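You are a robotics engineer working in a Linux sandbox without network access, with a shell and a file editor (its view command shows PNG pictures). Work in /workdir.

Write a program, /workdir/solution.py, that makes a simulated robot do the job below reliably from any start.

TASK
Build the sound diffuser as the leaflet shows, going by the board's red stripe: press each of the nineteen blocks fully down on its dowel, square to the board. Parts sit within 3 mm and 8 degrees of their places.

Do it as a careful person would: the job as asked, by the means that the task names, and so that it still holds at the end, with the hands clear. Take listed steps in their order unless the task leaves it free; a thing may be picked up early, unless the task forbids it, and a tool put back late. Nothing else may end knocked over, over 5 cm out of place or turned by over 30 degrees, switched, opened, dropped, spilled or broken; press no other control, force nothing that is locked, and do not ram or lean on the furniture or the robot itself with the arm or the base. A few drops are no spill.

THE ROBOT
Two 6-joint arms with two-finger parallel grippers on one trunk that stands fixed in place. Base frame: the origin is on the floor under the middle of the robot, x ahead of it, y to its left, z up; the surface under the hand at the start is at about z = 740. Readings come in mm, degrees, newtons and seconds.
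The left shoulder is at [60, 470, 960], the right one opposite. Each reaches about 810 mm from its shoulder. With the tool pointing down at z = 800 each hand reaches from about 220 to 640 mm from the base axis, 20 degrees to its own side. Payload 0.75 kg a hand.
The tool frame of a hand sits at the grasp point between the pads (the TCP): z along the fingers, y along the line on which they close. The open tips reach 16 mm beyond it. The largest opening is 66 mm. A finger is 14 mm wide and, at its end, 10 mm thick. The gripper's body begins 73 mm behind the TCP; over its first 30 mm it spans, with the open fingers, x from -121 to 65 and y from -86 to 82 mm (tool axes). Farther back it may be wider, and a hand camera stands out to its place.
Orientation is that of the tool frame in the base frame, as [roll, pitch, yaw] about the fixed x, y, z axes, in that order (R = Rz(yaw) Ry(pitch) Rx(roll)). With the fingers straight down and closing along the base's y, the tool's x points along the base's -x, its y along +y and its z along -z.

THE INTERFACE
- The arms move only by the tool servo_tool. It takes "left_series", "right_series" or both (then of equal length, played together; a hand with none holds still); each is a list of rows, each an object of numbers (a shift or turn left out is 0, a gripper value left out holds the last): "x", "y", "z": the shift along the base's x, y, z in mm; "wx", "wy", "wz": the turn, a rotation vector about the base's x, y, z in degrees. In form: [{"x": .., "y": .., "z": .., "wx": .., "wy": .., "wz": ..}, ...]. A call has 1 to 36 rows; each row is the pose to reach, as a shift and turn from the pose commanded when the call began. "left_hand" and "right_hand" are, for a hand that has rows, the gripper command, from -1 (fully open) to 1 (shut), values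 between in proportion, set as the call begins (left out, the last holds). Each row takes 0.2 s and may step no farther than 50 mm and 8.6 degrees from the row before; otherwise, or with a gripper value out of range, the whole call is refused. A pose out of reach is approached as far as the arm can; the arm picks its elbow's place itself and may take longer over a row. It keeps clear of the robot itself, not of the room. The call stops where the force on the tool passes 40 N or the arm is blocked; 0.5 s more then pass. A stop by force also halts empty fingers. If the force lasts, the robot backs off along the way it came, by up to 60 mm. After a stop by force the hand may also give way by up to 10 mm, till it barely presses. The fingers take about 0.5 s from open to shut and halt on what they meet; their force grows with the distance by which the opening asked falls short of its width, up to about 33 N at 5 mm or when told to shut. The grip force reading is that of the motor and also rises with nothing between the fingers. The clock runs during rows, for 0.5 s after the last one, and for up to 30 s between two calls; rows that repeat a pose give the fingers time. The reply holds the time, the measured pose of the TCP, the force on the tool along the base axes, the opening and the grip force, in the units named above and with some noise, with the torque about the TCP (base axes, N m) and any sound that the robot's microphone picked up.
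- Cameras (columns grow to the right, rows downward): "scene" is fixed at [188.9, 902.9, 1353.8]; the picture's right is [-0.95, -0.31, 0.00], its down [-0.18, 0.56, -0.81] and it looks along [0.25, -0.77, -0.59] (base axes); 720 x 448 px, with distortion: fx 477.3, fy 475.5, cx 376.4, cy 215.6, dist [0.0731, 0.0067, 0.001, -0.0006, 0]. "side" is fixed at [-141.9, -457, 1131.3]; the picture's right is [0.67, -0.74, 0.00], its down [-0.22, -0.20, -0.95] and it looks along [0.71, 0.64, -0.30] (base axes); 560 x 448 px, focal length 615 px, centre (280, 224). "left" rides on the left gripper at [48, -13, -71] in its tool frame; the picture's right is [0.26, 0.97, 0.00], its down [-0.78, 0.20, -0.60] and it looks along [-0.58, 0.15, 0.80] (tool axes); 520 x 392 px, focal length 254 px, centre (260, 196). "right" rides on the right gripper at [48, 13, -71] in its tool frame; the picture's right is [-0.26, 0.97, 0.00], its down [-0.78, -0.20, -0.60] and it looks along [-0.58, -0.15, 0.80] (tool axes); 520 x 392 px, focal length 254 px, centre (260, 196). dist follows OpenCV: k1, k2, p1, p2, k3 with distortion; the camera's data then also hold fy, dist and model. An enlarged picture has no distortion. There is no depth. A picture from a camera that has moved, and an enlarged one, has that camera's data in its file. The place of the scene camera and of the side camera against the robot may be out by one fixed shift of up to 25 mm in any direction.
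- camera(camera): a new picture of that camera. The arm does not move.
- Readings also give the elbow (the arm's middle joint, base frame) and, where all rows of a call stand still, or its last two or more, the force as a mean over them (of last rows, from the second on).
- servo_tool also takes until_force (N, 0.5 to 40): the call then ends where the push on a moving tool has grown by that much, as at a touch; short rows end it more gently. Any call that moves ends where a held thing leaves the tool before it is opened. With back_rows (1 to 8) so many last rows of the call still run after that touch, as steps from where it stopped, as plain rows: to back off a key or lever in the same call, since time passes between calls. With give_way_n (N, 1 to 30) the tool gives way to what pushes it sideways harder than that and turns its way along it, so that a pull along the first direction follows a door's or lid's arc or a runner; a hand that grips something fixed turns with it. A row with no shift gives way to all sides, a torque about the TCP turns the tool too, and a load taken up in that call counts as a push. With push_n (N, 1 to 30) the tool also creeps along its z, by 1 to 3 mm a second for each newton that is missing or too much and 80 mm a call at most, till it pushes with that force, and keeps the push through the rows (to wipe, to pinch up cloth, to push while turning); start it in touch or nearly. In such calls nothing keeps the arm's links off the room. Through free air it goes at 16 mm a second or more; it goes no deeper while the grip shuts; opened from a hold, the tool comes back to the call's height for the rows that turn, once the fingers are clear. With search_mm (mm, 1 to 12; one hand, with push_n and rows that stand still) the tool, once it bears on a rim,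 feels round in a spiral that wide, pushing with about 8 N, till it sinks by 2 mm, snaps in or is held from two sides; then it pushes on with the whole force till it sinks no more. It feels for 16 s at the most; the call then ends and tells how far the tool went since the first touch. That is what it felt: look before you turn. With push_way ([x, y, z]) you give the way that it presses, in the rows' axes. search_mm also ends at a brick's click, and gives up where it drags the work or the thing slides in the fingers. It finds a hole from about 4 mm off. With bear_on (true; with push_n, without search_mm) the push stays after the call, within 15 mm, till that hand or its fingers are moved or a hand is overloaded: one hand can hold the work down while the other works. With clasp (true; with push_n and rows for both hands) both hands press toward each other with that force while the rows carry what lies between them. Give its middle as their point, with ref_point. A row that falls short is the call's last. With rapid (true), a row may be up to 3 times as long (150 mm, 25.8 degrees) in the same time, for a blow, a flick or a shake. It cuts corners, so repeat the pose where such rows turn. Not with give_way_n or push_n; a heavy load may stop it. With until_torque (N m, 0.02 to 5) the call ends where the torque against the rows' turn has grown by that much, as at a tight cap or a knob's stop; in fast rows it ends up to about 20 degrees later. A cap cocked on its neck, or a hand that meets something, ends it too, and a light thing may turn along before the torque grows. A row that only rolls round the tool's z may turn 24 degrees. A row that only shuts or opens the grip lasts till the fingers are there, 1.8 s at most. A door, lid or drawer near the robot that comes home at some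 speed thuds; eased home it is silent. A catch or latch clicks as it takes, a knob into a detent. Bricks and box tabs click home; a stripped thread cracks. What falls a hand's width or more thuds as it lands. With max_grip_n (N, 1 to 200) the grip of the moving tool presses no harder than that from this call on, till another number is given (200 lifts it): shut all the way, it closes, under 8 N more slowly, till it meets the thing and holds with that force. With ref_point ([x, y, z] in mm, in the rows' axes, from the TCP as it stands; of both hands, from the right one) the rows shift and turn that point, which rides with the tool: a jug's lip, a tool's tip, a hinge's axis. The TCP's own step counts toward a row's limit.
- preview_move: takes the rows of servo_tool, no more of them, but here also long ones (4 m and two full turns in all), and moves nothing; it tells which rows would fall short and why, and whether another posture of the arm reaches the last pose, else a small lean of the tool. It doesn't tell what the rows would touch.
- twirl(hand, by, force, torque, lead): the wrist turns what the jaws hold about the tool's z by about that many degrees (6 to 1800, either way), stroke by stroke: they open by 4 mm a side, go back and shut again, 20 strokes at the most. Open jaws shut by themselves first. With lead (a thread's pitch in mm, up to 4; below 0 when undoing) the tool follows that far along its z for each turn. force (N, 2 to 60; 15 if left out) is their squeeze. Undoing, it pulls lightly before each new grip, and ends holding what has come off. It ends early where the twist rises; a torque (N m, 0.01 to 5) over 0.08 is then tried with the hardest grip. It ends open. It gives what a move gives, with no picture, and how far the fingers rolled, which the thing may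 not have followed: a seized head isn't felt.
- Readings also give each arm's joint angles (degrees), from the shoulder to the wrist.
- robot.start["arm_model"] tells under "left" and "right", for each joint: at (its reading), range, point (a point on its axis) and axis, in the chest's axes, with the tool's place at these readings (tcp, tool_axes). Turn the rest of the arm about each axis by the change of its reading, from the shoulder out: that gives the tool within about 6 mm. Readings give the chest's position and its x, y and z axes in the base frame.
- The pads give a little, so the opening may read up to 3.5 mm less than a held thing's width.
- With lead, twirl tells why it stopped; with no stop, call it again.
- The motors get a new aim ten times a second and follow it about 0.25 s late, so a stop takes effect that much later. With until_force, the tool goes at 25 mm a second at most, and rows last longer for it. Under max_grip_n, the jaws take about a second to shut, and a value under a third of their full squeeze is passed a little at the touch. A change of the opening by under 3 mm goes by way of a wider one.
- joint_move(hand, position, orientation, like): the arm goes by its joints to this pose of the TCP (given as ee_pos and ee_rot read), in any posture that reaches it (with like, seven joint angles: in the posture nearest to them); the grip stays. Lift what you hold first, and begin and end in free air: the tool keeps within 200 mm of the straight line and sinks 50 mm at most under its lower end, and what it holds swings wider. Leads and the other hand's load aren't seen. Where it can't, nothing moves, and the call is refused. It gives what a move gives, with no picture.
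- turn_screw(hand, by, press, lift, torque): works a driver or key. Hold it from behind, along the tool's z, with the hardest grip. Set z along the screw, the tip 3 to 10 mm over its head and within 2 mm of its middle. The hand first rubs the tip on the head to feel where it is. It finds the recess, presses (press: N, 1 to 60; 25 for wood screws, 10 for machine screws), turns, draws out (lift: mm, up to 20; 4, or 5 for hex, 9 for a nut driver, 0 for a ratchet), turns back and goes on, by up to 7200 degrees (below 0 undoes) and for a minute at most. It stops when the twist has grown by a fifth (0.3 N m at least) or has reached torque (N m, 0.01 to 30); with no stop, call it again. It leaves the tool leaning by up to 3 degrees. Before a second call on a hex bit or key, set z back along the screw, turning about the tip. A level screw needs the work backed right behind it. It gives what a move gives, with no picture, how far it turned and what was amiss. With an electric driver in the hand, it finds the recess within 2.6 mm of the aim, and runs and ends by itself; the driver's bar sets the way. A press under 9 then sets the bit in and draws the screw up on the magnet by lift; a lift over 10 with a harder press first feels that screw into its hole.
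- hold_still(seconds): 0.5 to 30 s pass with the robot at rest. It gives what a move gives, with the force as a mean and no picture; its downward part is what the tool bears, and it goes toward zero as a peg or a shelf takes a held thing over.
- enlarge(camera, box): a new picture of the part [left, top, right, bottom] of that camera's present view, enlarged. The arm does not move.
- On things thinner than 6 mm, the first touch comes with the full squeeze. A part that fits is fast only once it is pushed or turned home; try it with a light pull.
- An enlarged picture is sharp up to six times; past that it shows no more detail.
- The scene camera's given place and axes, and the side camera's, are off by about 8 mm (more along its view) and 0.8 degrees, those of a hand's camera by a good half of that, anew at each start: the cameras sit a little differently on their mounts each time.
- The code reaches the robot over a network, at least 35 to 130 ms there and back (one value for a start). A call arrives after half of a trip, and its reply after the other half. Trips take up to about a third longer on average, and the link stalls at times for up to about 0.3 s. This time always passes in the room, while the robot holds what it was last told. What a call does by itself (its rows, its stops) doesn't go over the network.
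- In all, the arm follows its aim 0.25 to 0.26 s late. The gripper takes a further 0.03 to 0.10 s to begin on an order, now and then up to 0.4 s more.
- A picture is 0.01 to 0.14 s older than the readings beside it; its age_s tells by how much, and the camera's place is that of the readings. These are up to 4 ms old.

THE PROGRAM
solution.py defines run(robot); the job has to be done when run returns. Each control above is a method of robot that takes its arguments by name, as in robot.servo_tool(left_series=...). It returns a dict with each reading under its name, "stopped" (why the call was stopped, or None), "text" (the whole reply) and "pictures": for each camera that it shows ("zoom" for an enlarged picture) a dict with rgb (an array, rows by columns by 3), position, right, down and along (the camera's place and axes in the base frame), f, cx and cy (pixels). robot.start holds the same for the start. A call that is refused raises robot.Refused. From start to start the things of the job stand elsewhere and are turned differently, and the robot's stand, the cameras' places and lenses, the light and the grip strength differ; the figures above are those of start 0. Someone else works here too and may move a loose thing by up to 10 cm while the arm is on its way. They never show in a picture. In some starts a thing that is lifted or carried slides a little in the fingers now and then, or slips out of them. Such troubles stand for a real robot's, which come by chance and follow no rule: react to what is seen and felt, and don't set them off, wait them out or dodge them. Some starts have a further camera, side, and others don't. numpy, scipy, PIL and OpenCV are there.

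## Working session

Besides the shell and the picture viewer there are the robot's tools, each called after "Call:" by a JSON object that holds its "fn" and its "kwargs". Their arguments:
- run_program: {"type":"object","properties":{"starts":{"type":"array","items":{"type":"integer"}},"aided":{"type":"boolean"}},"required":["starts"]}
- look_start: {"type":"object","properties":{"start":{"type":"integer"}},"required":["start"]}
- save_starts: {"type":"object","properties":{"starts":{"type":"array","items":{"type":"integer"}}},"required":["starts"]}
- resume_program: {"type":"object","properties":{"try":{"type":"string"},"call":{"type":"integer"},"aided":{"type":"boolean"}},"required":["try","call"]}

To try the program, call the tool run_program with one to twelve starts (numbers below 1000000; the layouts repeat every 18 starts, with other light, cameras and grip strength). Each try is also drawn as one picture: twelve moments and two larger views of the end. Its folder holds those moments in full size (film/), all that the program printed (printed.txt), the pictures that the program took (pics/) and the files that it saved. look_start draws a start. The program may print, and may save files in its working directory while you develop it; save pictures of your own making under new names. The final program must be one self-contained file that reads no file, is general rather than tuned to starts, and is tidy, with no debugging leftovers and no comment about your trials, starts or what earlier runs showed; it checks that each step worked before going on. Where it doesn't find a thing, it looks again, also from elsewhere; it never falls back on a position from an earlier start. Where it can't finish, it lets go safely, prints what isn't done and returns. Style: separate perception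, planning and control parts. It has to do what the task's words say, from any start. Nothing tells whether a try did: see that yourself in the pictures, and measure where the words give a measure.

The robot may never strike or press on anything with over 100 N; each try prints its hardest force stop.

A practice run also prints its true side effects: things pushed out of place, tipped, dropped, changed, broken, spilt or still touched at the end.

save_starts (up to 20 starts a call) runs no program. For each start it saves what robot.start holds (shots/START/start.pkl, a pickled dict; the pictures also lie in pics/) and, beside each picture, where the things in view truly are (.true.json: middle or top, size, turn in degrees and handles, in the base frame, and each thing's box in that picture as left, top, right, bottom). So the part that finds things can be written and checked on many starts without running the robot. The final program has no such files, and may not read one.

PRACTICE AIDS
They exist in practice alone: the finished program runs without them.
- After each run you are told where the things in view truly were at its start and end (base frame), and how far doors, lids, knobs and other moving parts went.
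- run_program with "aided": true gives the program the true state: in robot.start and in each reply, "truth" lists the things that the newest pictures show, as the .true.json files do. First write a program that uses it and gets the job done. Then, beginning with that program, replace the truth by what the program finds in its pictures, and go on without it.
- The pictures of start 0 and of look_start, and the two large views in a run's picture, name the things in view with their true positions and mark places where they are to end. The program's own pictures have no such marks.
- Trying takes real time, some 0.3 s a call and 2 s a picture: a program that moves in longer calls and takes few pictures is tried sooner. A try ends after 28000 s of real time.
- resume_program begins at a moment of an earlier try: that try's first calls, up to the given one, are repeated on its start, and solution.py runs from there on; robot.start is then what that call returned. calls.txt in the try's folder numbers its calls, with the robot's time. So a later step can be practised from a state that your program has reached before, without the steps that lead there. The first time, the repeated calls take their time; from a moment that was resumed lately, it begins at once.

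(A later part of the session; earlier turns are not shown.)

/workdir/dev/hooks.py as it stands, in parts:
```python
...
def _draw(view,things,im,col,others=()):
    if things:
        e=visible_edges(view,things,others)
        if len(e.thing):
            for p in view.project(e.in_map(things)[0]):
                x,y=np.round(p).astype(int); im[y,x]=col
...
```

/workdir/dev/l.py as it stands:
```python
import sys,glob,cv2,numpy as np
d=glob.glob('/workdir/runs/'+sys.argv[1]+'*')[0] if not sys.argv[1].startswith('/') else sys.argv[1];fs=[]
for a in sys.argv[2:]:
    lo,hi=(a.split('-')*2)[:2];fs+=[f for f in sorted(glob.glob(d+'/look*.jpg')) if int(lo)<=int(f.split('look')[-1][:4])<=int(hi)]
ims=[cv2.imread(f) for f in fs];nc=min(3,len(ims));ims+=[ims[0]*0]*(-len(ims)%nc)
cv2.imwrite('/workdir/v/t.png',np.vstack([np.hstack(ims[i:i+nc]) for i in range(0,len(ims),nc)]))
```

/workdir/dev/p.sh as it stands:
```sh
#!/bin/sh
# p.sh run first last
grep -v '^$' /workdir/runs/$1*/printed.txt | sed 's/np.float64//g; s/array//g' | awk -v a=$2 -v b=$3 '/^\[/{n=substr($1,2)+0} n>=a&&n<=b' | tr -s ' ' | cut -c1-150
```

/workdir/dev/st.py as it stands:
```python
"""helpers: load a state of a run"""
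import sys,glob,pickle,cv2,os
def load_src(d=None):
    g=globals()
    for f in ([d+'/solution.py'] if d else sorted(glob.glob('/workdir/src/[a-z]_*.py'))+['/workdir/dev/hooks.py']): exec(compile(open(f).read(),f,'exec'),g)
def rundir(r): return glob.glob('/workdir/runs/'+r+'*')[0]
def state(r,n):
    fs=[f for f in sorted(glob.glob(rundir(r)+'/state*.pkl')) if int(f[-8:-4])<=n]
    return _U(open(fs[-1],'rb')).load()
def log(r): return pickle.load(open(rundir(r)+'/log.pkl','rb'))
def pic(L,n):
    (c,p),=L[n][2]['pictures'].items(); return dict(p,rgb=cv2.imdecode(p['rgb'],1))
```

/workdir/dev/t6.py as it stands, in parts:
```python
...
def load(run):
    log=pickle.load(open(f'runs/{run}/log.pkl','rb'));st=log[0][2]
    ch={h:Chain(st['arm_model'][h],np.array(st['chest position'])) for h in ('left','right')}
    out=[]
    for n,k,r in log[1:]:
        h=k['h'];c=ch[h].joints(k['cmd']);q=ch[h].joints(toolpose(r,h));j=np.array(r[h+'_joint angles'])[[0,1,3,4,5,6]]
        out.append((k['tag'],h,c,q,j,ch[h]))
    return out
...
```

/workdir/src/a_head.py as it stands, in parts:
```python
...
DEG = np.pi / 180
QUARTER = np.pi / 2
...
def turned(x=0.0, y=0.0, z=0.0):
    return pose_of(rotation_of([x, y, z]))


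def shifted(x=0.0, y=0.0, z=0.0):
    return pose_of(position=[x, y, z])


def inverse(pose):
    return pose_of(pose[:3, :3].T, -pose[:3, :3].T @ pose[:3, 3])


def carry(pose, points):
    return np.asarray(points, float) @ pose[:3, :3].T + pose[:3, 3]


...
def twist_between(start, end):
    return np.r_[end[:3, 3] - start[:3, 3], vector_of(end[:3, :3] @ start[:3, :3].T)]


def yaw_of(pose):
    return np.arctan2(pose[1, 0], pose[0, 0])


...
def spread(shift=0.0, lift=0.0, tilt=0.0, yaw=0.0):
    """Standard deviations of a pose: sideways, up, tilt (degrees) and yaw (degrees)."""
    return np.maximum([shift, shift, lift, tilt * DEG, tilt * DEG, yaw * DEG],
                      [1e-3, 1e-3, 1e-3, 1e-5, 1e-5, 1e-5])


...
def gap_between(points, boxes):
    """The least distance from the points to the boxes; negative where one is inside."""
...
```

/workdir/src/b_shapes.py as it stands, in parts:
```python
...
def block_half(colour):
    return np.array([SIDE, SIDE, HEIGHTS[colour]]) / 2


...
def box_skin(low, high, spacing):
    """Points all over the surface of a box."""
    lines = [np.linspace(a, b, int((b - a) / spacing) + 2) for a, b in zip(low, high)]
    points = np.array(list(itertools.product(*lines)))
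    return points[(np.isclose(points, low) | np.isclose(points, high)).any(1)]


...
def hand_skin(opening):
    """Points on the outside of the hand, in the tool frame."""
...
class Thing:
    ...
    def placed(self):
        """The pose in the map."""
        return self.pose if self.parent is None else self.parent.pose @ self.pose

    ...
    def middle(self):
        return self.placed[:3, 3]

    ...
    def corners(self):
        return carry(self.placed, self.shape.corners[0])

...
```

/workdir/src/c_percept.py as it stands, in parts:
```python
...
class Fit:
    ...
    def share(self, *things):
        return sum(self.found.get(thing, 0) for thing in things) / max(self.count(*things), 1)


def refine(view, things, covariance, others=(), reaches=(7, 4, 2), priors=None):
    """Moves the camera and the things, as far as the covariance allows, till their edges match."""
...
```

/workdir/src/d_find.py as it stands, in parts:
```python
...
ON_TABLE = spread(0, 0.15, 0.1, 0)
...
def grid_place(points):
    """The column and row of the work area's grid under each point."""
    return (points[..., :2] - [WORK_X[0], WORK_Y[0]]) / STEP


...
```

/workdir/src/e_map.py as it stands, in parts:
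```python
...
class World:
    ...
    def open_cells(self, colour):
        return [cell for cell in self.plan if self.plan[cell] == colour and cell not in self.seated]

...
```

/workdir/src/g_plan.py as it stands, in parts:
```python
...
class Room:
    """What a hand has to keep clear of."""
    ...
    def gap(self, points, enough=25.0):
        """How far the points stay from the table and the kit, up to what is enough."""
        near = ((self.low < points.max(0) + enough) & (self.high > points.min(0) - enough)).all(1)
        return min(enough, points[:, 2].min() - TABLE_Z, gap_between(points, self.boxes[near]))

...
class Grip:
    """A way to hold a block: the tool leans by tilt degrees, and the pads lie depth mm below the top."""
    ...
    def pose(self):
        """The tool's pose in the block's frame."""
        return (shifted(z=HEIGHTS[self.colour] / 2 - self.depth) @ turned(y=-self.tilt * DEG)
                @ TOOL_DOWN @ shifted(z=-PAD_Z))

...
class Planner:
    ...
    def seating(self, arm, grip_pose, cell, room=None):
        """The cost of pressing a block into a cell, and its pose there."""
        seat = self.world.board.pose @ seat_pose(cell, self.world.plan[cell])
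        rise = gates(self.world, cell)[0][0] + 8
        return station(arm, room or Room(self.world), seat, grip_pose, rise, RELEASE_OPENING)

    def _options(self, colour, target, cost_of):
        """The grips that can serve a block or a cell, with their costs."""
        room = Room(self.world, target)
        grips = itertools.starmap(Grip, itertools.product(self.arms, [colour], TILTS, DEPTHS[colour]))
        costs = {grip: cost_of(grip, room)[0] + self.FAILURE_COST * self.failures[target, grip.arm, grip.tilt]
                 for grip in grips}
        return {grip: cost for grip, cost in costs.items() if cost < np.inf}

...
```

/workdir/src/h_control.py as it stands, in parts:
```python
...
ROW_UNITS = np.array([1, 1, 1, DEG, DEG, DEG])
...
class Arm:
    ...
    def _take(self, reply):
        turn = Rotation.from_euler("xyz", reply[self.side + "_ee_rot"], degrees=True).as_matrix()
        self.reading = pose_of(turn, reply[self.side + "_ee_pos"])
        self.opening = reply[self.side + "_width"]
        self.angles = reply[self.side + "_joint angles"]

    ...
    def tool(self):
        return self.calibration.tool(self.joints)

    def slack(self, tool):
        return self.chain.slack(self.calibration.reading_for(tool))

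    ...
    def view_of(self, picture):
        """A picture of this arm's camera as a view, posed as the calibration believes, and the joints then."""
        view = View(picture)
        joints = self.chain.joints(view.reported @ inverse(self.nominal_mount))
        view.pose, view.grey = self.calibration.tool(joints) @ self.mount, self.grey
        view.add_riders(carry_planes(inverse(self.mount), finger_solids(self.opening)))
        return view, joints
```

```bash
cd /workdir; cat >> dev/st.py <<'E'
def topview(W,fn='/workdir/v/t.png',extra=()):
    im=np.dstack([W.bare*60,W.bare*60,W.bare*60+W.foreign*150]).astype(np.uint8);k=2.5*0.8
    im=cv2.resize(im,None,fx=k,fy=k,interpolation=cv2.INTER_NEAREST)
    C={'white':(255,255,255),'yellow':(0,220,255),'blue':(255,100,0),'black':(0,0,0),None:(40,80,120)}
    for t in W.things:
        h=cv2.convexHull(np.round(grid_place(t.corners)*k).astype(np.int32));cv2.fillConvexPoly(im,h,C[t.colour]);cv2.polylines(im,[h],True,(0,255,0))
    for p in extra:
        x,y=np.round(grid_place(p)*k).astype(int)
        if 0<=y<im.shape[0] and 0<=x<im.shape[1]: im[y,x]=(255,0,255)
    im=np.ascontiguousarray(im.transpose(1,0,2)[::-1,::-1])
    if fn: cv2.imwrite(fn,im)
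    return im
E
cat > /tmp/a.py <<'E'
exec(open('/workdir/dev/st.py').read());load_src()
ims=[]
for r,n,col in (('010_start4',388,'blue'),('010_start16',594,'black')):
    S=state(r,n);W=S.world;P=S.planner;ims.append(topview(W,None))
    print(r,W.board.middle,yaw_of(W.board.pose)/DEG,W.open_cells(col),S.arms[0].chain.hand,S.arms[0].chain.upper,S.arms[0].chain.fore)
    for b in W.loose:
        if b.colour!=col: continue
        print(b.middle,yaw_of(b.pose)/DEG)
        for arm in S.arms:
          for tilt in (0,22,32,40,50,60):
            g=Grip(arm,col,tilt,24);room=Room(W,b);o=[]
            for q in range(4):
                T=b.placed@turned(z=q*QUARTER)@g.pose
                o.append((round(arm.slack(T)),round(arm.slack(shifted(z=g.hover)@T)),round(room.gap(carry(T,hand_skin(48.))))))
            print('  ',arm.side,tilt,max(o))
    for c in W.open_cells(col):
        print(c,[(g.arm.side[0],g.tilt,g.depth,round(v)) for g,v in P._options(col,c,lambda g,room:P.seating(g.arm,g.pose,c,room)).items()])
cv2.imwrite('/workdir/v/t.png',np.vstack(ims))
E
python3 /tmp/a.py
```

```text
010_start4 [450.61 174.38 739.59] -90.08746828952974 [(-1, 0), (0, -2)] 199.72904145366542 305.8788158732147 300.05722787495057
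[573.14 -14.92 777.51] 10.915226377729468
   left 0 (-70, -47, 23)
   left 22 (-76, -51, 14)
   left 32 (-83, -57, 13)
   left 40 (-68, -54, 6)
   left 50 (-29, 0, -4)
   left 60 (-25, 9, -11)
   right 0 (-69, -45, 25)
   right 22 (-74, -48, -8)
   right 32 (-28, -10, -9)
   right 40 (2, 17, -9)
   right 50 (16, 39, -12)
   right 60 (-67, -30, -16)
[661.83 -72.15 777.33] 23.837487770499155
   left 0 (-72, -52, 25)
   left 22 (-77, -55, 18)
   left 32 (-84, -61, 5)
   left 40 (-90, -71, 25)
   left 50 (-98, -80, 25)
   left 60 (-108, -90, 25)
   right 0 (-69, -47, 25)
   right 22 (-74, -49, 21)
   right 32 (-81, -55, 18)
   right 40 (-27, -4, 18)
   right 50 (-27, -2, 8)
   right 60 (-110, -88, 25)
(-1, 0) [('l', 0, 12, 1), ('l', 0, 24, 1), ('l', 0, 36, 2), ('l', -12, 12, 1), ('l', -12, 24, 1), ('l', -12, 36, 8), ('l', 12, 12, 2), ('l', 12, 24, 2), ('l', 12, 36, 11), ('l', 22, 12, 3), ('l', 22, 24, 4), ('l', 22, 36, 19), ('l', 32, 12, 6), ('l', 32, 24, 12), ('l', 40, 12, 13)]
(0, -2) [('l', 0, 12, 2), ('l', 0, 24, 2), ('l', 0, 36, 10), ('l', -12, 12, 2), ('l', -12, 24, 2), ('l', -12, 36, 15), ('l', 12, 12, 3), ('l', 12, 24, 3), ('l', 12, 36, 15), ('l', 22, 12, 4), ('l', 22, 24, 4), ('l', 22, 36, 21), ('l', 32, 12, 6), ('l', 32, 24, 7), ('l', 32, 36, 25), ('l', 40, 12, 8), ('l', 40, 24, 13)]
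010_start16 [521.16 161.82 739.42] -92.94871453038893 [(-2, 0)] 199.82652476585787 305.88929369953433 299.9897498248898
[608.91 -70.41 789.94] 79.85529042548252
   left 0 (-62, -41, 25)
   left 22 (-66, -43, 25)
   left 32 (-73, -49, 25)
   left 40 (-80, -56, 25)
   left 50 (-90, -72, 25)
   left 60 (-100, -82, 25)
   right 0 (-58, -34, 25)
   right 22 (-62, -37, 25)
   right 32 (-69, -43, 25)
   right 40 (-21, -4, 25)
   right 50 (-3, 14, 25)
   right 60 (-2, 28, 25)
(-2, 0) [('l', 0, 12, 3), ('l', 0, 24, 3), ('l', 0, 36, 3), ('l', -12, 12, 3), ('l', -12, 24, 3), ('l', -12, 36, 4), ('l', 12, 12, 4), ('l', 12, 24, 4), ('l', 12, 36, 4), ('l', 22, 12, 5), ('l', 22, 24, 5), ('l', 22, 36, 5), ('l', 32, 12, 6), ('l', 32, 24, 6), ('l', 32, 36, 6), ('l', 40, 12, 6), ('l', 40, 24, 7), ('l', 40, 36, 7)]
```

View /workdir/v/t.png

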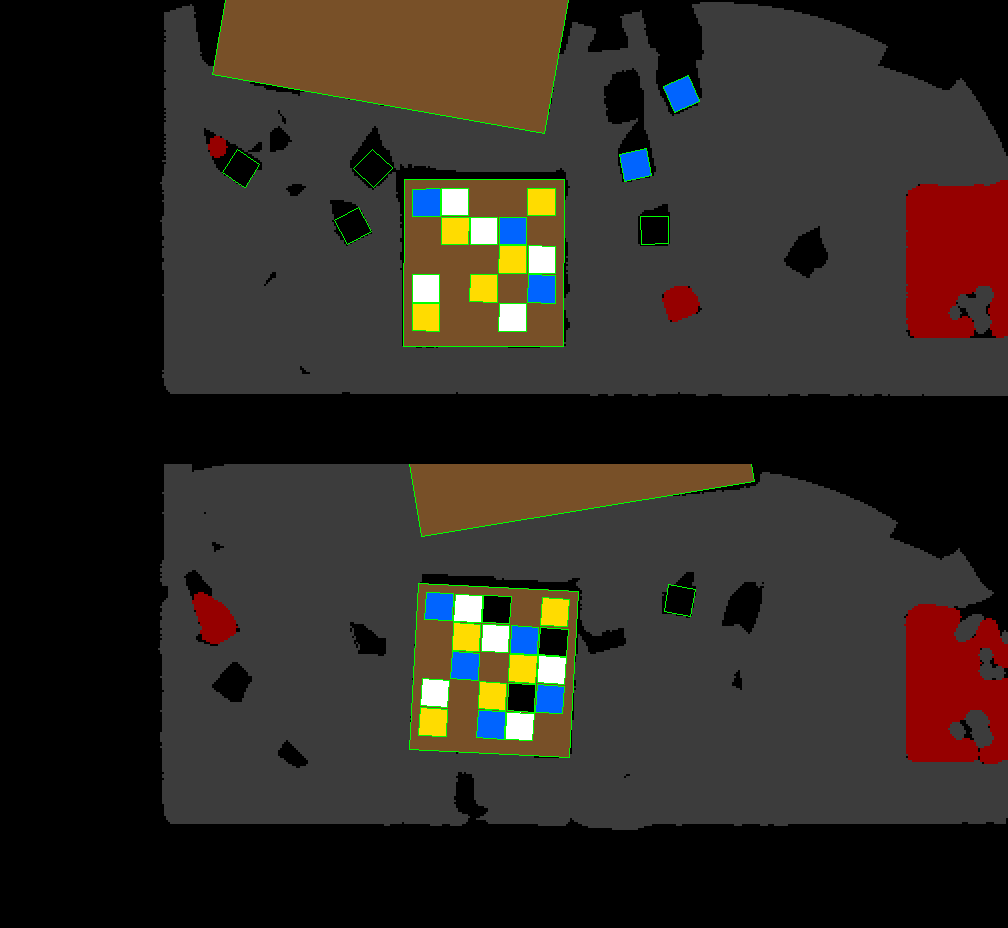

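```bash
cd /workdir; cat > /tmp/a.py <<'E'
exec(open('/workdir/dev/st.py').read());load_src()
import glob
fs=[glob.glob('runs/010_start11/look%04d*'%n)[0] for n in (486,488,490,494)]
ims=[cv2.resize((255*(cv2.imread(f)[:330,100:420]/255.)**0.6).astype(np.uint8),None,fx=2,fy=2,interpolation=cv2.INTER_CUBIC) for f in fs]
cv2.imwrite('v/t.png',np.vstack([np.hstack(ims[:2]),np.hstack(ims[2:])]))
E
python3 /tmp/a.py
```

```text
Traceback (most recent call last):
  File "/tmp/a.py", line 3, in <module>
    fs=[glob.glob('runs/010_start11/look%04d*'%n)[0] for n in (486,488,490,494)]
        ~~~~~~~~~~~~~~~~~~~~~~~~~~~~~~~~~~~~~~~~~^^^
IndexError: list index out of range
```

View /workdir/v/t.png

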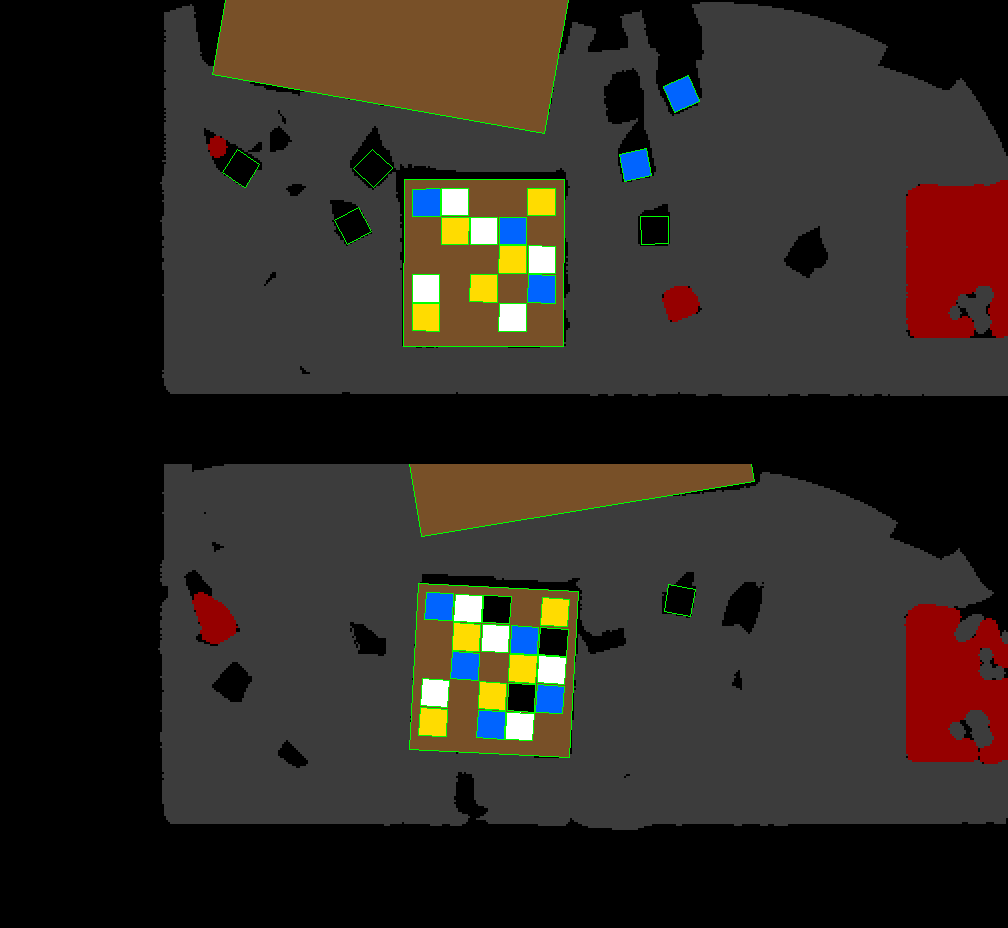

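```bash
cd /workdir; cat > /tmp/a.py <<'E'
exec(open('/workdir/dev/st.py').read());load_src()
L=log('010_start11')
ims=[cv2.resize((255*(pic(L,n)['rgb'][:300,100:420,::-1]/255.)**0.5).astype(np.uint8),None,fx=2,fy=2,interpolation=cv2.INTER_CUBIC) for n in (486,488,490,494)]
cv2.imwrite('v/t.png',np.vstack([np.hstack(ims[:2]),np.hstack(ims[2:])]))
E
python3 /tmp/a.py
```

```text
(no output)
```

View /workdir/v/t.png

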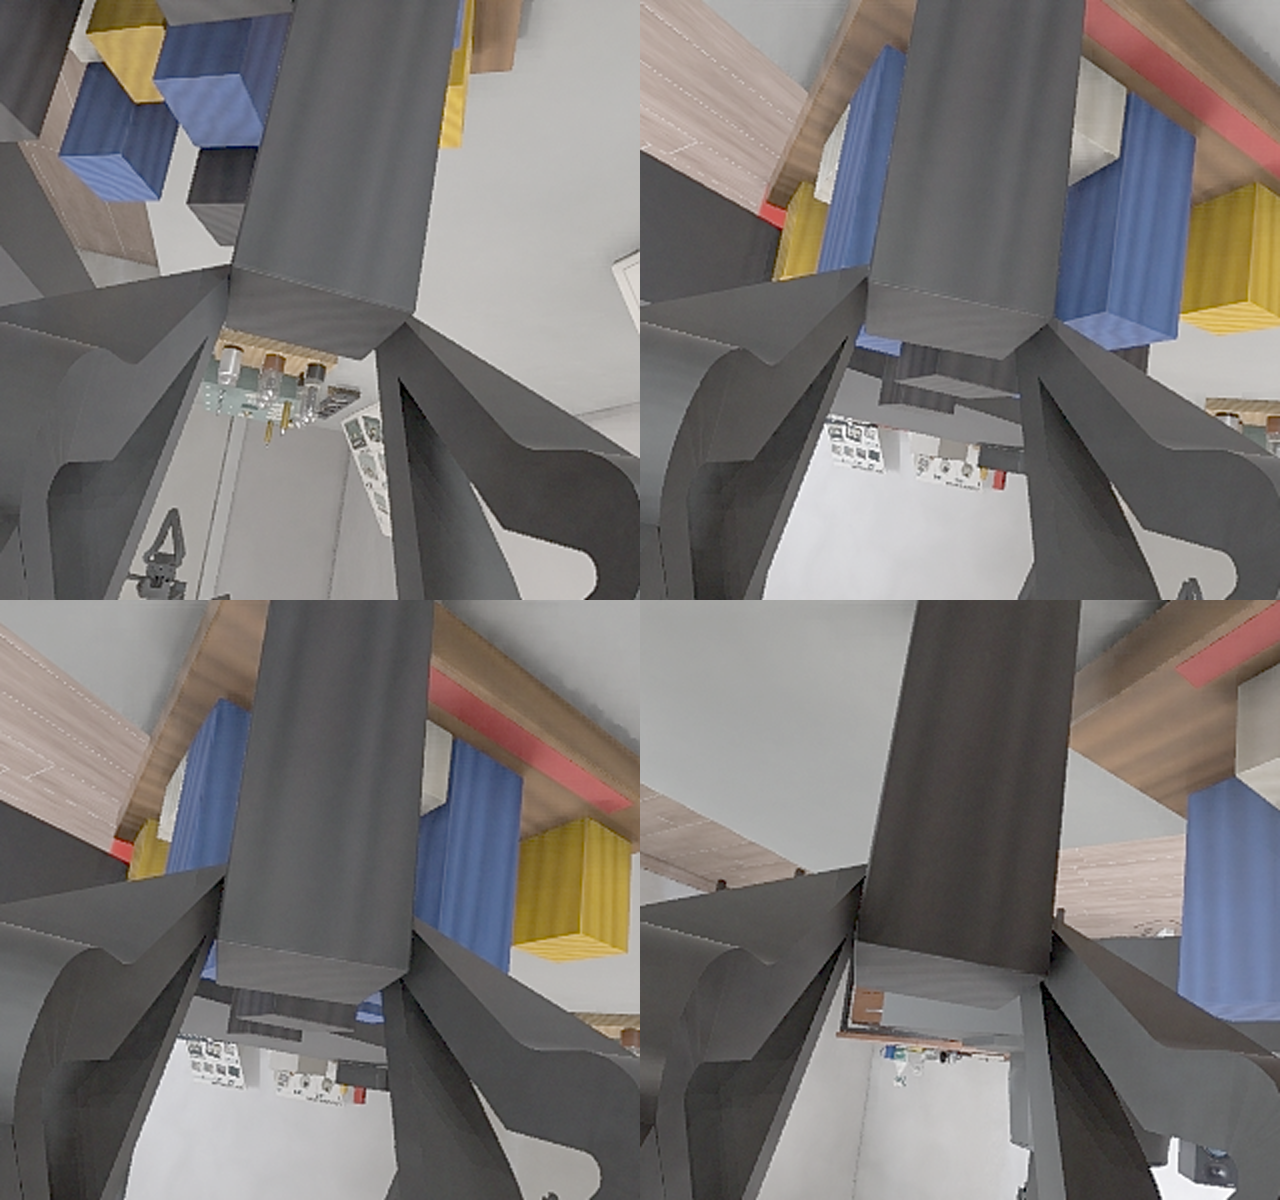

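```bash
cd /workdir; dev/p.sh 010_start11 160 180 | cut -c1-120; echo; dev/p.sh 010_start11 126 136; echo; dev/p.sh 010_start8 44 54;  dev/p.sh 010_start8 69 73; dev/p.sh 010_start8 132 139; echo; dev/p.sh 010_start16 440 448; grep -h " load " runs/0{09,10}*/printed.txt | tr -d '[]' | awk '{d=sqrt($4*$4+$6*$6); if (d>3||$10<0.75) print}'
```

```text
[160 374s] glide z834.1 [ 1.83 -0.28 1.1 -0.16 -0.11 0.07] [ 0.9 -0.6 -4.9] snap
[161 375s] glide z834.1 [ 1.19 -0.17 0.67 0.05 -0.1 0.28] [ 7.7 -5.4 -3.7] snap
[162 376s] glide z834.1 [ 0.38 0.44 0.07 0.15 -0.02 -0.02] [ 9.5 -5. -3. ] snap
[163 376s] load [-0.02 0. 0.12 0.11 0.03 0.04] 0.95
[163 376s] look l 1 [-0.22 0. -0.15 0.01 0.01 0.01] 449 0.90 [0, 1, 0, 0] 0.5s
[164 379s] glide z823.2 [-0.39 -0.17 -0.48 0.01 -0.2 0.17] [ 0.8 -1.4 3. ] snap
[165 380s] glide z821.2 [ 0.19 -0.87 0.81 -0.1 -0.4 0.08] [-1.6 0.6 2.9] snap
[166 381s] glide z821.2 [-1.27 -0.13 -1.25 0.12 0.18 -0.03] [-3.1 2.3 1.7] snap
[167 382s] glide z821.2 [-0.96 0.27 -1.05 0.12 0.18 -0.03] [ 0.3 -1.2 -6.1] snap
[168 383s] glide z821.2 [-0.47 0.17 0.04 0.11 0.09 0.06] [-0.5 -0.3 -6. ] snap
[169 384s] glide z811.2 [ 0.48 -0.06 1.11 -0.07 -0.05 -0.47] [ 2. -0.7 3.2] snap
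[170 386s] glide z803.2 5.0 [-0.12 0.84 1.59 -0.13 -0.07 -0.32] [ 0.6 -0.7 14.4] snap
[173 391s] glide z846.5 [-0.84 -0.72 1.13 -0.29 0.03 0. ] [ 3.1 -1.2 -4.7] snappop
[174 391s] look l 1 [-0.02 -0.12 -0.04 -0.01 -0.03 0.02] 625 0.90 [0, 0, 0, 0] 0.5s
[174 391s] SEATED (0, -1) [0.37 0.61 0.58]
[174 391s] MOVE yellow ((18.6), ([320., 528., 765.]), 'left', 0, 12, (-1, 1), None) 0.5s
[177 398s] look l 1 [ 0.11 0.36 0.01 -0.05 -0.07 0.19] 371 0.93 [0, 0, 0, 0] 0.5s
[178 400s] glide z812.0 [-0.14 -0.09 0.48 -0.04 0.12 -0.08] [2. 0.7 4.4] snappop
[179 402s] glide z786.0 [-0.94 -0.68 0.43 -0.1 -0.08 0.13] [ 3.5 -0.1 2.9] snappop

[127 308s] glide z822.1 [-0.81 0.24 -0.53 0.04 0.11 -0.27] [ 0.3 -0.1 -5.6] snap
[128 308s] look l 1 [-0.03 0.06 -0.29 -0.01 -0.07 -0.02] 423 0.91 [0, 0, 0, 0] 0.4s
[128 308s] SEATED (2, 0) [0.13 0.95 0.22]
[128 308s] MOVE yellow ((2.5), ([456., 395., 765.]), 'left', 0, 26, (-2, -2), None) 0.7s
[131 314s] look l 1 [-0.37 -0.39 -0.18 0.14 -0.04 0.01] 360 0.95 [0, 1, 0, 0] 0.8s
Trying again: a yellow block is not free to take where it stood
[133 318s] look l 1 [-0.49 0.37 -0.29 -0.12 -0.38 -0. ] 1182 0.91 [0, 0, 0, 0] 0.8s
[133 318s] MOVE yellow ((1.7), ([314., 441., 765.]), 'left', 0, 26, (-2, -2), None) 0.7s
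[135 325s] look l 1 [ 0.2 0.47 0.14 0.02 0.11 -0.02] 471 0.95 [0, 0, 0, 0] 0.7s
[136 327s] glide z812.0 [-0.43 -0.5 0.72 0.14 0.15 0.19] [0.8 0.1 3.7] snap

[44 132s] glide z822.3 [-0.35 -0.87 0.78 0. 0.29 -0.05] [-1.1 0.2 -5.3] snap
[45 132s] look l 1 [-0.06 -0.01 -0.04 0.02 -0.03 -0.01] 259 0.88 [0, 0, 0, 0] 0.6s
[45 132s] SEATED (2, 0) [0.18 1.03 0.31]
[45 132s] MOVE white ((34.1), ([448., 308., 752.]), 'left', 12, 10, (-1, 2), None) 0.5s
[48 139s] look l 1 [-0.98 0.89 -0.71 0.06 0. 0.06] 553 0.89 [0, 0, 0, 0] 0.6s
[49 141s] glide z786.7 [-1.24 0.47 -0.41 -0.1 0.14 -0.02] [-7.4 3.9 3.1] snap
[50 143s] glide z762.7 [ 2.72 -9.04 8.08 -0.59 -1.21 -0.85] [-6.4 -0.2 17.5] snap
[51 144s] glide z762.7 [ 2.09 -9.83 7.88 -0.65 -1. -1.15] [ 0.9 -4.4 15.2] snap
Trying again: the fingers did not get down round the block
[51 144s] MOVE white ((35.1), ([347., 252., 753.]), 'left', 12, 10, (-1, 2), None) 0.4s
[53 152s] look l 1 [-0.84 0.94 0.56 0.09 0.09 0.17] 719 0.88 [0, 0, 0, 0] 0.7s
[54 155s] glide z787.0 [-0.84 0.16 0.52 0.12 0.13 -0.01] [ 1.9 -0.4 4.1] snap
[69 180s] look l 1 [-0.15 -0.06 0.01 0.04 0. 0.03] 192 0.93 [0, 0, 0, 0] 0.5s
[69 180s] SEATED (-1, 2) [0.1 1.3 0.49]
[69 180s] MOVE white ((48.6), ([447., 308., 752.]), 'left', 0, 10, (0, 1), None) 0.3s
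[72 188s] look l 1 [-0.74 1.05 -0.75 0. -0.04 0.12] 427 0.89 [0, 0, 0, 0] 0.7s
Trying again: a white block is not free to take where it stood
[72 188s] MOVE white ((49.7), ([448., 304., 752.]), 'left', 0, 10, (0, 1), None) 0.3s
[135 326s] look l 1 [-0.89 -0.57 -0.25 -0.04 -0.14 -0.05] 203 0.94 [0, 0, 0, 0] 0.6s
[136 328s] glide z786.8 [ 1.85 0.16 1.56 -0.2 -0.12 0.13] [-1. 2. 1.8] snap
[137 330s] glide z762.8 [ 1.91 -1.44 8.87 -0.52 -0.29 0.42] [-9.8 15.4 11.8] snap
[138 331s] glide z762.8 [ 3.09 -3.58 8.9 -1.03 -0.56 0.38] [-8.8 12.3 12.1] snap
Trying again: the fingers did not get down round the block
[138 331s] MOVE white ((26.5), ([357., -58., 752.]), 'left', 12, 10, (-2, -1), None) 0.2s

[440 893s] glide z872.9 [-1.78 0.81 -1.64 0.24 0.21 0.2 ] [ 3.1 -1.2 -5.8] snap
[441 893s] look l 1 [-0.03 -0.08 -0.11 -0.01 0.02 -0. ] 518 0.93 [0, 0, 0, 0] 1.0s
[441 893s] SEATED (-1, 0) [0.26 1.78 0.07]
[441 893s] MOVE blue ((57.8), ([542., 18., 778.]), 'left', 32, 24, (0, -2), None) 0.4s
[444 900s] look l 1 [ 0.07 0.22 -0.14 -0.03 0.1 -0.16] 414 0.92 [0, 0, 0, 0] 0.6s
[445 902s] glide z835.8 [ 0.55 0.32 -0.93 -0.12 0.07 -0.01] [-9.4 11.8 1.3] snap
[446 904s] glide z797.8 [-2.12 1.93 -4.72 0.5 0.39 -0.23] [-7.8 7.6 3.5] snap
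[447 905s] glide z797.8 [ 0.63 -0.95 5.29 -0.31 -0.2 0.32] [-8.9 9.2 1.4] snap
Trying again: the fingers did not get down round the block
[447 905s] MOVE blue ((76.9), ([542., 18., 778.]), 'left', 40, 12, (0, -2), None) 0.4s
59 167s  load -0.14 -0.05  0.02  0.14  0.96  0.06 0.74
240 523s  load  1.22 -0.21  7.12  0.83  0.23 -0.23 1.00
436 899s  load 11.33 -0.19 25.48  0.13  5.35 -0.06 0.82
614 1214s  load  0.24 -0.09  3.98  0.26 -0.33 -0.14 0.89
486 1014s  load  6.82  0.29  8.41  0.83  5.36 -1.01 0.62
488 1022s  load  -9.04  -0.84 -10.48   0.07  -1.58  -2.03 0.54
490 1024s  load  0.13 -0.98  0.89  1.76  1.52 -0.21 0.63
494 1050s  load  1.04  0.85  2.4  -1.36 -3.17 -0.11 0.68
227 501s  load  0.05 -0.2   7.03  0.98 -0.02 -0.37 0.90
306 669s  load  0.3  -0.21  5.37  0.65 -1.19 -0.05 0.90
426 910s  load -0.96  0.06 -4.53  0.8  -0.42 -0.35 0.88
460 973s  load -1.83 -0.07 -2.4  -0.47  0.15  0.16 0.92
586 1227s  load -3.46 -0.12  0.58  0.51 -0.06 -0.18 0.85
```

```bash
cd /workdir; cat > /tmp/a.py <<'E'
exec(open('/workdir/dev/st.py').read());load_src()
L=log('010_start11')
for n in range(169,174):
    r=L[n][2];print(n,[k for k in L[n][1] if 'series' not in k],r['left_ee_pos'],r['left_ee_rot'],r['left_contact_force'],r['left_width'],re.findall('heard.*',r['text']))
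import collections
C=collections.Counter()
for r in ('009_start0','010_start11','010_start16','010_start4','010_start8'):
    for n,(a,k,q) in enumerate(log(r)):
        for h in re.findall('heard: (.*)',q.get('text','')):
            C[r,h]+=1
            if h.strip()!='snap' and 'pop' in h: print(r,n,h)
print(C)
ims=[]
for n,p in ((45,(448,308)),(132,None)):
    S=state('010_start8',n);W=S.world;a=S.arms[0]
    L=log('010_start8');m=50 if n==45 else 137
    for a in S.arms:
        a._take(L[m][2])
        if a.tool[2,3]<800: break
    sk=carry(a.tool,hand_skin(48.));print(a.side,a.tool[:3,3],a.angles,L[m][2][a.side+'_elbow'])
    for t in W.things:
        g=gap_between(sk,t.solids)
        if g<15: print(t.colour,t.middle,g,hand_skin(48.)[np.argmin([gap_between(s[None],t.solids) for s in sk])])
    ims.append(topview(W,None,sk[sk[:,2]<900]))
cv2.imwrite('v/t2.png',np.vstack(ims))
E
python3 /tmp/a.py; python3 dev/l.py 010_start8 48 72 135
```

```text
169 [] [426.1, 237.1, 813.1] [178.3, 1.6, 174.9] [2.0, -0.7, 3.2] 32.7 []
170 [] [425.4, 237.9, 805.6] [178.4, 1.6, 175.0] [0.6, -0.7, 14.4] 32.7 ['heard: snap']
171 [] [425.1, 238.1, 805.7] [178.3, 1.5, 174.9] [-0.3, -1.0, -2.6] 32.7 []
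172 ['left_hand'] [425.1, 237.4, 805.7] [178.5, 1.5, 174.8] [4.8, -3.3, -1.7] 39.9 ['heard: pop']
173 [] [424.7, 237.3, 848.2] [178.6, 1.6, 175.1] [3.1, -1.2, -4.7] 39.9 []
009_start0 151 pop
009_start0 541 pop
010_start11 172 pop
010_start16 182 pop
010_start16 350 pop
010_start16 469 pop
010_start16 562 pop
010_start4 295 pop
Counter({('009_start0', 'snap'): 19, ('010_start11', 'snap'): 19, ('010_start16', 'snap'): 18, ('010_start8', 'snap'): 15, ('010_start4', 'snap'): 13, ('010_start16', 'pop'): 4, ('009_start0', 'pop'): 2, ('010_start11', 'pop'): 1, ('010_start4', 'pop'): 1})
left [450.28 297.03 771.51] [27.1, 27.9, 0.0, 112.0, -13.5, 29.6, 53.2] [231.9, 382.4, 1197.3]
white [447.98 307.56 752.46] -4.164218373767255 [-7. 24. 16.]
left [359.71 -57.39 771.92] [58.2, 57.4, 0.0, 53.0, 8.3, 59.0, 142.9] [209.4, 229.1, 1071.2]
yellow [427.74 -36.16 765.03] 6.613097359232974 [-15.56 -38.99 -26.  ]
white [357.02 -57.98 752.42] 4.2421443657189 [ 7. 24. 16.]
blue [425.69 -97.55 777.68] 7.902351638563968 [ 27. -51. -42.]
```

View /workdir/v/t.png

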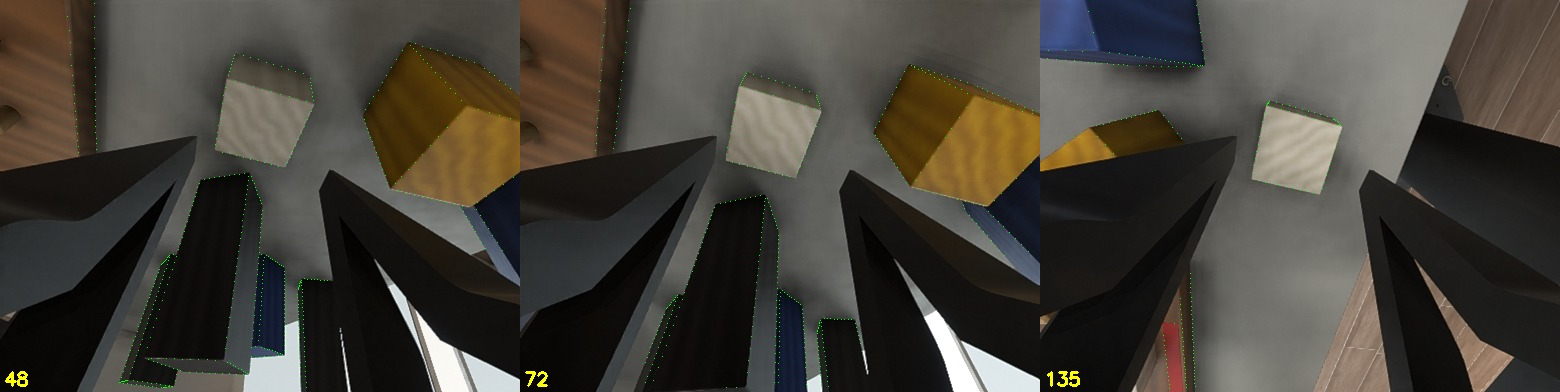

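View /workdir/v/t2.png

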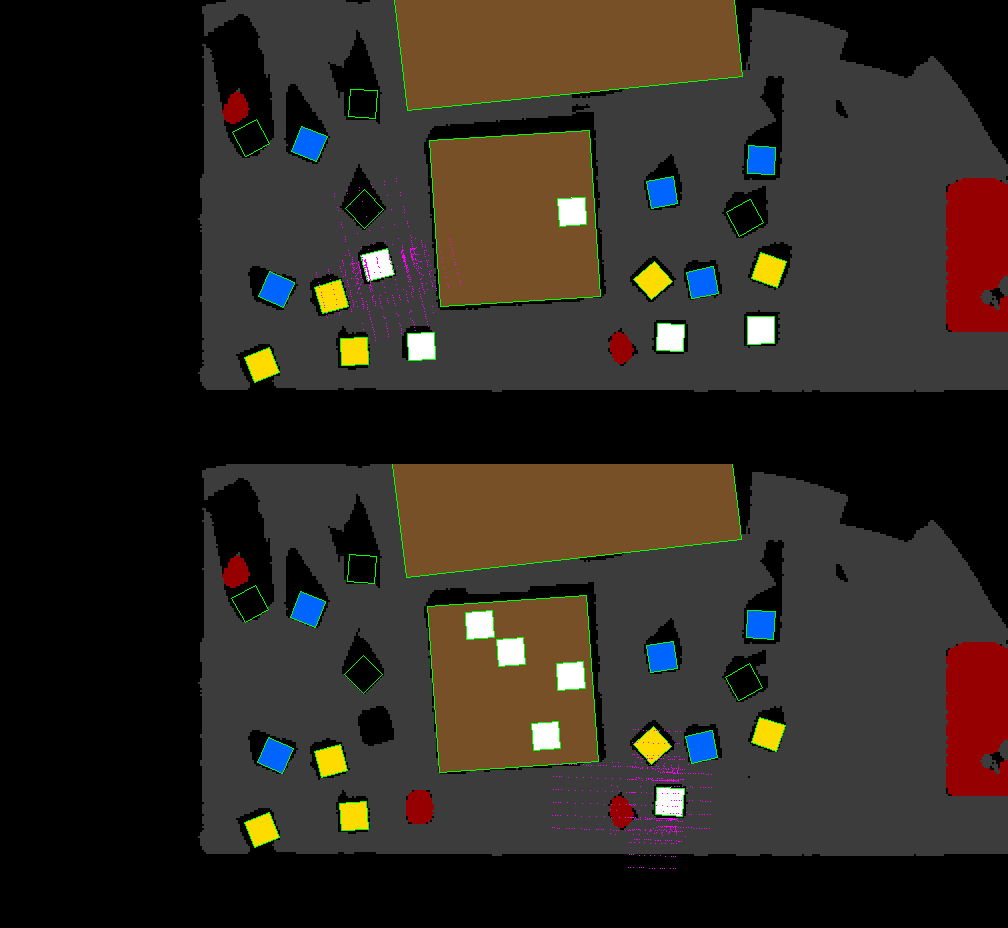

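```bash
cd /workdir; cat > /tmp/a.py <<'E'
exec(open('/workdir/dev/st.py').read());load_src()
def obstacles(W,T,skip):
    out=[]
    for b in W.blocks:
        if np.linalg.norm(b.middle[:2]-skip[:2])<20: continue
        h=block_half(b.colour);p=carry(inverse(T)@b.placed,box_skin(-h,h,3));out.append(p)
    p=np.concatenate(out);return p[(np.abs(p[:,1])<110)&(np.abs(p[:,0])<130)&(p[:,2]<16)]
ok=[];bad=[]
for r in ('009_start0','010_start11','010_start16','010_start4','010_start8'):
    L=log(r)
    for n,(nm,k,q) in enumerate(L):
        h=[a for a in k if a.endswith('_hand')]
        isbad=r=='010_start8' and n in(50,137)
        if (h and k[h[0]]==1) or isbad:
            try: S=state(r,n-1)
            except Exception as e: continue
            side=h[0][:-5] if h else 'left';a=[a for a in S.arms if a.side==side][0]
            a._take(L[n if isbad else n-1][2]);p=obstacles(S.world,a.tool,a.tool[:3,3]);(bad if isbad else ok).append(p)
ok=np.concatenate(ok);pickle.dump((ok,bad),open('/tmp/ob.pkl','wb'))
ims=[]
for lo,hi in ((-12,12),(12,35),(-35,-12),(-70,-35),(35,70)):
    im=np.full((420,360,3),255,np.uint8)
    def put(p,c,r=1):
        p=p[(p[:,0]>lo)&(p[:,0]<=hi)]
        for x,y,z in p: cv2.circle(im,(int(abs(y)*3),int((z+120)*3)),r,c,-1)
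    put(ok,(170,230,170));put(bad[0],(0,0,255));put(bad[1],(255,0,0));put(hand_skin(48.),(0,0,0),2)
    for v in range(0,120,20): cv2.putText(im,str(v),(v*3,415),0,.4,0,1);cv2.putText(im,str(v-100),(325,(v+20)*3),0,.4,0,1)
    cv2.putText(im,'x %d..%d'%(lo,hi),(5,15),0,.5,0,1);ims.append(im)
cv2.imwrite('v/t.png',np.hstack(ims))
E
python3 /tmp/a.py
```

```text
(no output)
```

View /workdir/v/t.png

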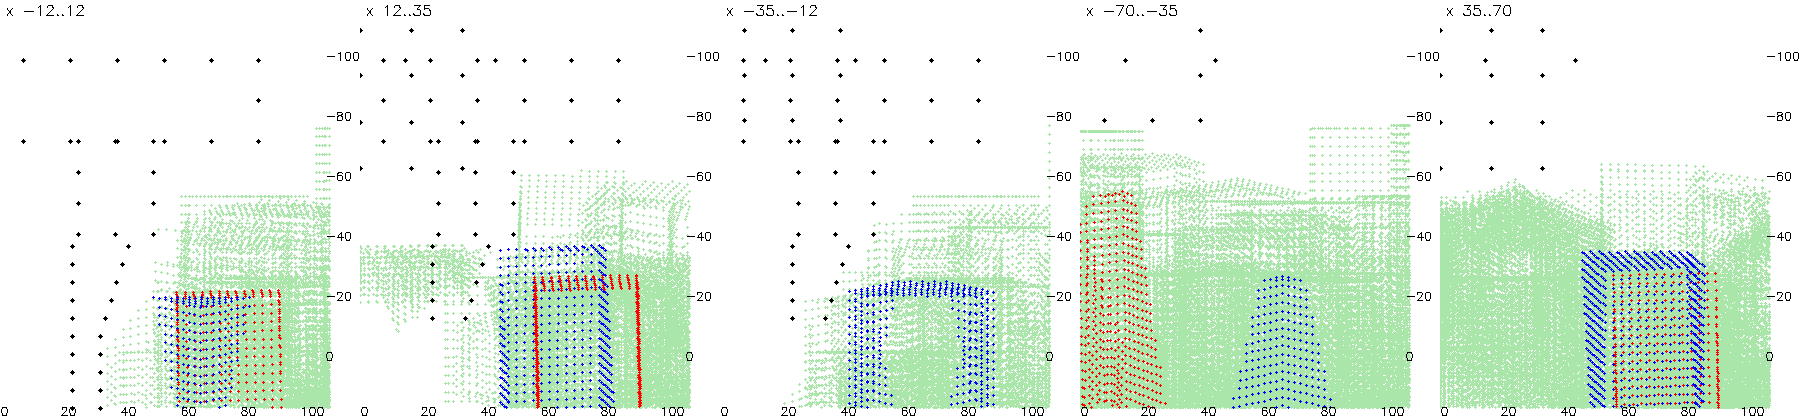

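```bash
cd /workdir; cat > solution.py <<'E'
import numpy as np,cv2
def run(robot):
    p=np.array(robot.start['left_ee_pos'])+[0,0,55]
    ims=[]
    for c in ('scene','side','right','left'):
        try: q=robot.camera(camera=c)['pictures'][c]
        except Exception as e: print(c,e);continue
        if c=='left': ims.append(cv2.resize(q['rgb'],(760,600)));continue
        d=p-q['position'];z=d@q['along'];u=q['cx']+q['f']*(d@q['right'])/z;v=q['cy']+q['f']*(d@q['down'])/z;h=q['f']*110/z
        H,W=q['rgb'].shape[:2]
        if z<0 or not(0<u<W and 0<v<H): continue
        b=[max(0,u-h*1.27),max(0,v-h),min(W,u+h*1.27),min(H,v+h)]
        ims.append(cv2.resize(robot.enlarge(camera=c,box=[int(x) for x in b])['pictures']['zoom']['rgb'],(760,600)))
    ims+=[ims[0]*0]*(len(ims)%2)
    im=np.vstack([np.hstack(ims[i:i+2]) for i in range(0,len(ims),2)])
    cv2.imwrite('z.png',(255*(im[...,::-1]/255.)**.6).astype(np.uint8))
E
cp solution.py dev/peek.py
```

```text
(no output)
```

Call:
{"fn": "resume_program", "kwargs": {"try": "010_start8", "call": 50, "aided": true}}

```text
start 8: the program ran to its end; ended at 142 s after 6 calls; force stops 0; side effects: none; picture: runs/011_start8/film.png
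truly, at the start (base frame, mm): diffuser board middle [503.0, 131.0, 755.0], turned -86.0 degrees; short diffuser block middle [446.0, 303.0, 752.0], turned -76.0 degrees; short diffuser block middle [355.0, -61.0, 752.0], turned -93.0 degrees; short diffuser block middle [345.0, 248.0, 752.0], turned -88.0 degrees; short diffuser block middle [363.0, -173.0, 752.0], turned -89.0 degrees; short diffuser block middle [339.0, 7.0, 752.0], turned 40.0 degrees; medium diffuser block middle [322.0, 447.0, 765.0], turned 21.0 degrees; medium diffuser block middle [407.0, 360.0, 765.0], turned -74.0 degrees; medium diffuser block middle [438.0, -183.0, 765.0], turned 70.0 degrees; medium diffuser block middle [339.0, 332.0, 765.0], turned -87.0 degrees; medium diffuser block middle [425.0, -39.0, 765.0], turned 132.0 degrees; long diffuser block middle [573.0, -174.0, 777.0], turned -4.0 degrees; long diffuser block middle [534.0, -51.0, 777.0], turned -171.0 degrees; long diffuser block middle [415.0, 429.0, 777.0], turned 65.0 degrees; long diffuser block middle [423.0, -101.0, 777.0], turned -78.0 degrees; long diffuser block middle [596.0, 387.0, 777.0], turned 158.0 degrees
truly, at the end (base frame, mm): diffuser board middle [503.0, 131.0, 755.0], turned -86.0 degrees; short diffuser block middle [446.0, 303.0, 752.0], turned -76.0 degrees; short diffuser block middle [355.0, -61.0, 752.0], turned -93.0 degrees; short diffuser block middle [345.0, 248.0, 752.0], turned -88.0 degrees; short diffuser block middle [363.0, -173.0, 752.0], turned -89.0 degrees; short diffuser block middle [512.0, 60.0, 771.0], turned 93.0 degrees; medium diffuser block middle [322.0, 447.0, 765.0], turned 21.0 degrees; medium diffuser block middle [406.0, 361.0, 765.0], turned -73.0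 degrees; medium diffuser block middle [438.0, -183.0, 765.0], turned 70.0 degrees; medium diffuser block middle [339.0, 332.0, 765.0], turned -87.0 degrees; medium diffuser block middle [425.0, -39.0, 765.0], turned 132.0 degrees; long diffuser block middle [573.0, -174.0, 777.0], turned -4.0 degrees; long diffuser block middle [534.0, -51.0, 777.0], turned -171.0 degrees; long diffuser block middle [415.0, 429.0, 777.0], turned 65.0 degrees; long diffuser block middle [423.0, -101.0, 777.0], turned -78.0 degrees; long diffuser block middle [596.0, 387.0, 777.0], turned 158.0 degrees
```

View /workdir/runs/011_start8/z.png

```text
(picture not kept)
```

```bash
cd /workdir; ls runs/011_start8/pics | tail -8; cat > /tmp/a.py <<'E'
exec(open('/workdir/dev/st.py').read());load_src()
import json
f=sorted(glob.glob('runs/011_start8/pics/*left.png'))[-1]
j=json.load(open(f[:-4]+'.json'));print(j.keys())
p=dict(j,rgb=cv2.imread(f)[...,::-1].copy())
S=state('010_start8',52);W=S.world;a=S.arms[0];a.opening=48
v,jt=a.view_of(p);P=v.pose
th=[b for b in W.loose if np.linalg.norm(b.middle-[448,308,760])<130]
fit=refine(v,th,np.diag(np.concatenate([spread(5,5,1.5,1.5)]+[ON_TABLE+spread(.7,yaw=1)]*len(th))**2),(),(14,9,5,3,2))
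print(twist_between(P,v.pose)/ROW_UNITS,fit.share(*th))
T=v.pose@inverse(a.mount)
for b in th:
    print(b.colour,b.middle,'\n',carry(inverse(T),b.corners[1::2]))
im=v.rgb.astype(np.uint8);_draw(v,th,im,(0,255,0));cv2.imwrite('v/t.png',cv2.resize(im[...,::-1],None,fx=1.5,fy=1.5))
ok,bad=pickle.load(open('/tmp/ob.pkl','rb'))
ims=[]
for zl in (-20,-26,-33,-42):
    im=np.full((330,330,3),255,np.uint8)
    for p,c in ((ok,(170,230,170)),(bad[0],(0,0,255)),(bad[1],(255,0,0))):
        for x,y,z in p[p[:,2]<zl]: cv2.circle(im,(int(165+y*2),int(165+x*2)),1,c,-1)
    for v in range(-80,81,20): cv2.putText(im,str(v),(160+v*2,325),0,.35,0,1);cv2.putText(im,str(v),(0,168+v*2),0,.35,0,1)
    cv2.putText(im,'z<%d'%zl,(140,165),0,.5,0,1);ims.append(im)
cv2.imwrite('v/t2.png',np.hstack(ims))
E
python3 /tmp/a.py
```

```text
069_side.json
069_side.png
070_zoom.json
070_zoom.png
071_right.json
071_right.png
072_left.json
072_left.png
dict_keys(['position', 'right', 'down', 'along', 'f', 'cx', 'cy', 'age_s'])
[ 0.39 -0.5   0.24 -0.09  0.2   0.11] 0.8431119079415913
black [517.58 323.41 790.25] 
 [[ -80.56  -25.52  -62.23]
 [ -64.25    4.13  -65.56]
 [-109.59   -8.87  -56.24]
 [ -93.28   20.77  -59.57]]
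yellow [340.22 336.24 765.08] 
 [[107.39  42.37 -49.79]
 [100.75  75.69 -48.37]
 [ 74.78  35.58 -43.01]
 [ 68.13  68.89 -41.59]]
yellow [408.64 365.29 765.15] 
 [[ 31.8   48.54 -34.2 ]
 [ 32.85  82.53 -34.4 ]
 [ -1.47  49.61 -27.28]
 [ -0.42  83.6  -27.48]]
white [448.51 307.3  752.32] 
 [[ 14.31 -17.3   -4.83]
 [ 14.43  16.7   -4.79]
 [-18.99 -17.19   2.05]
 [-18.87  16.81   2.09]]
white [346.73 252.16 752.54] 
 [[127.85 -40.06 -28.56]
 [120.35  -6.93 -26.97]
 [ 95.41 -47.72 -21.87]
 [ 87.91 -14.6  -20.28]]
```

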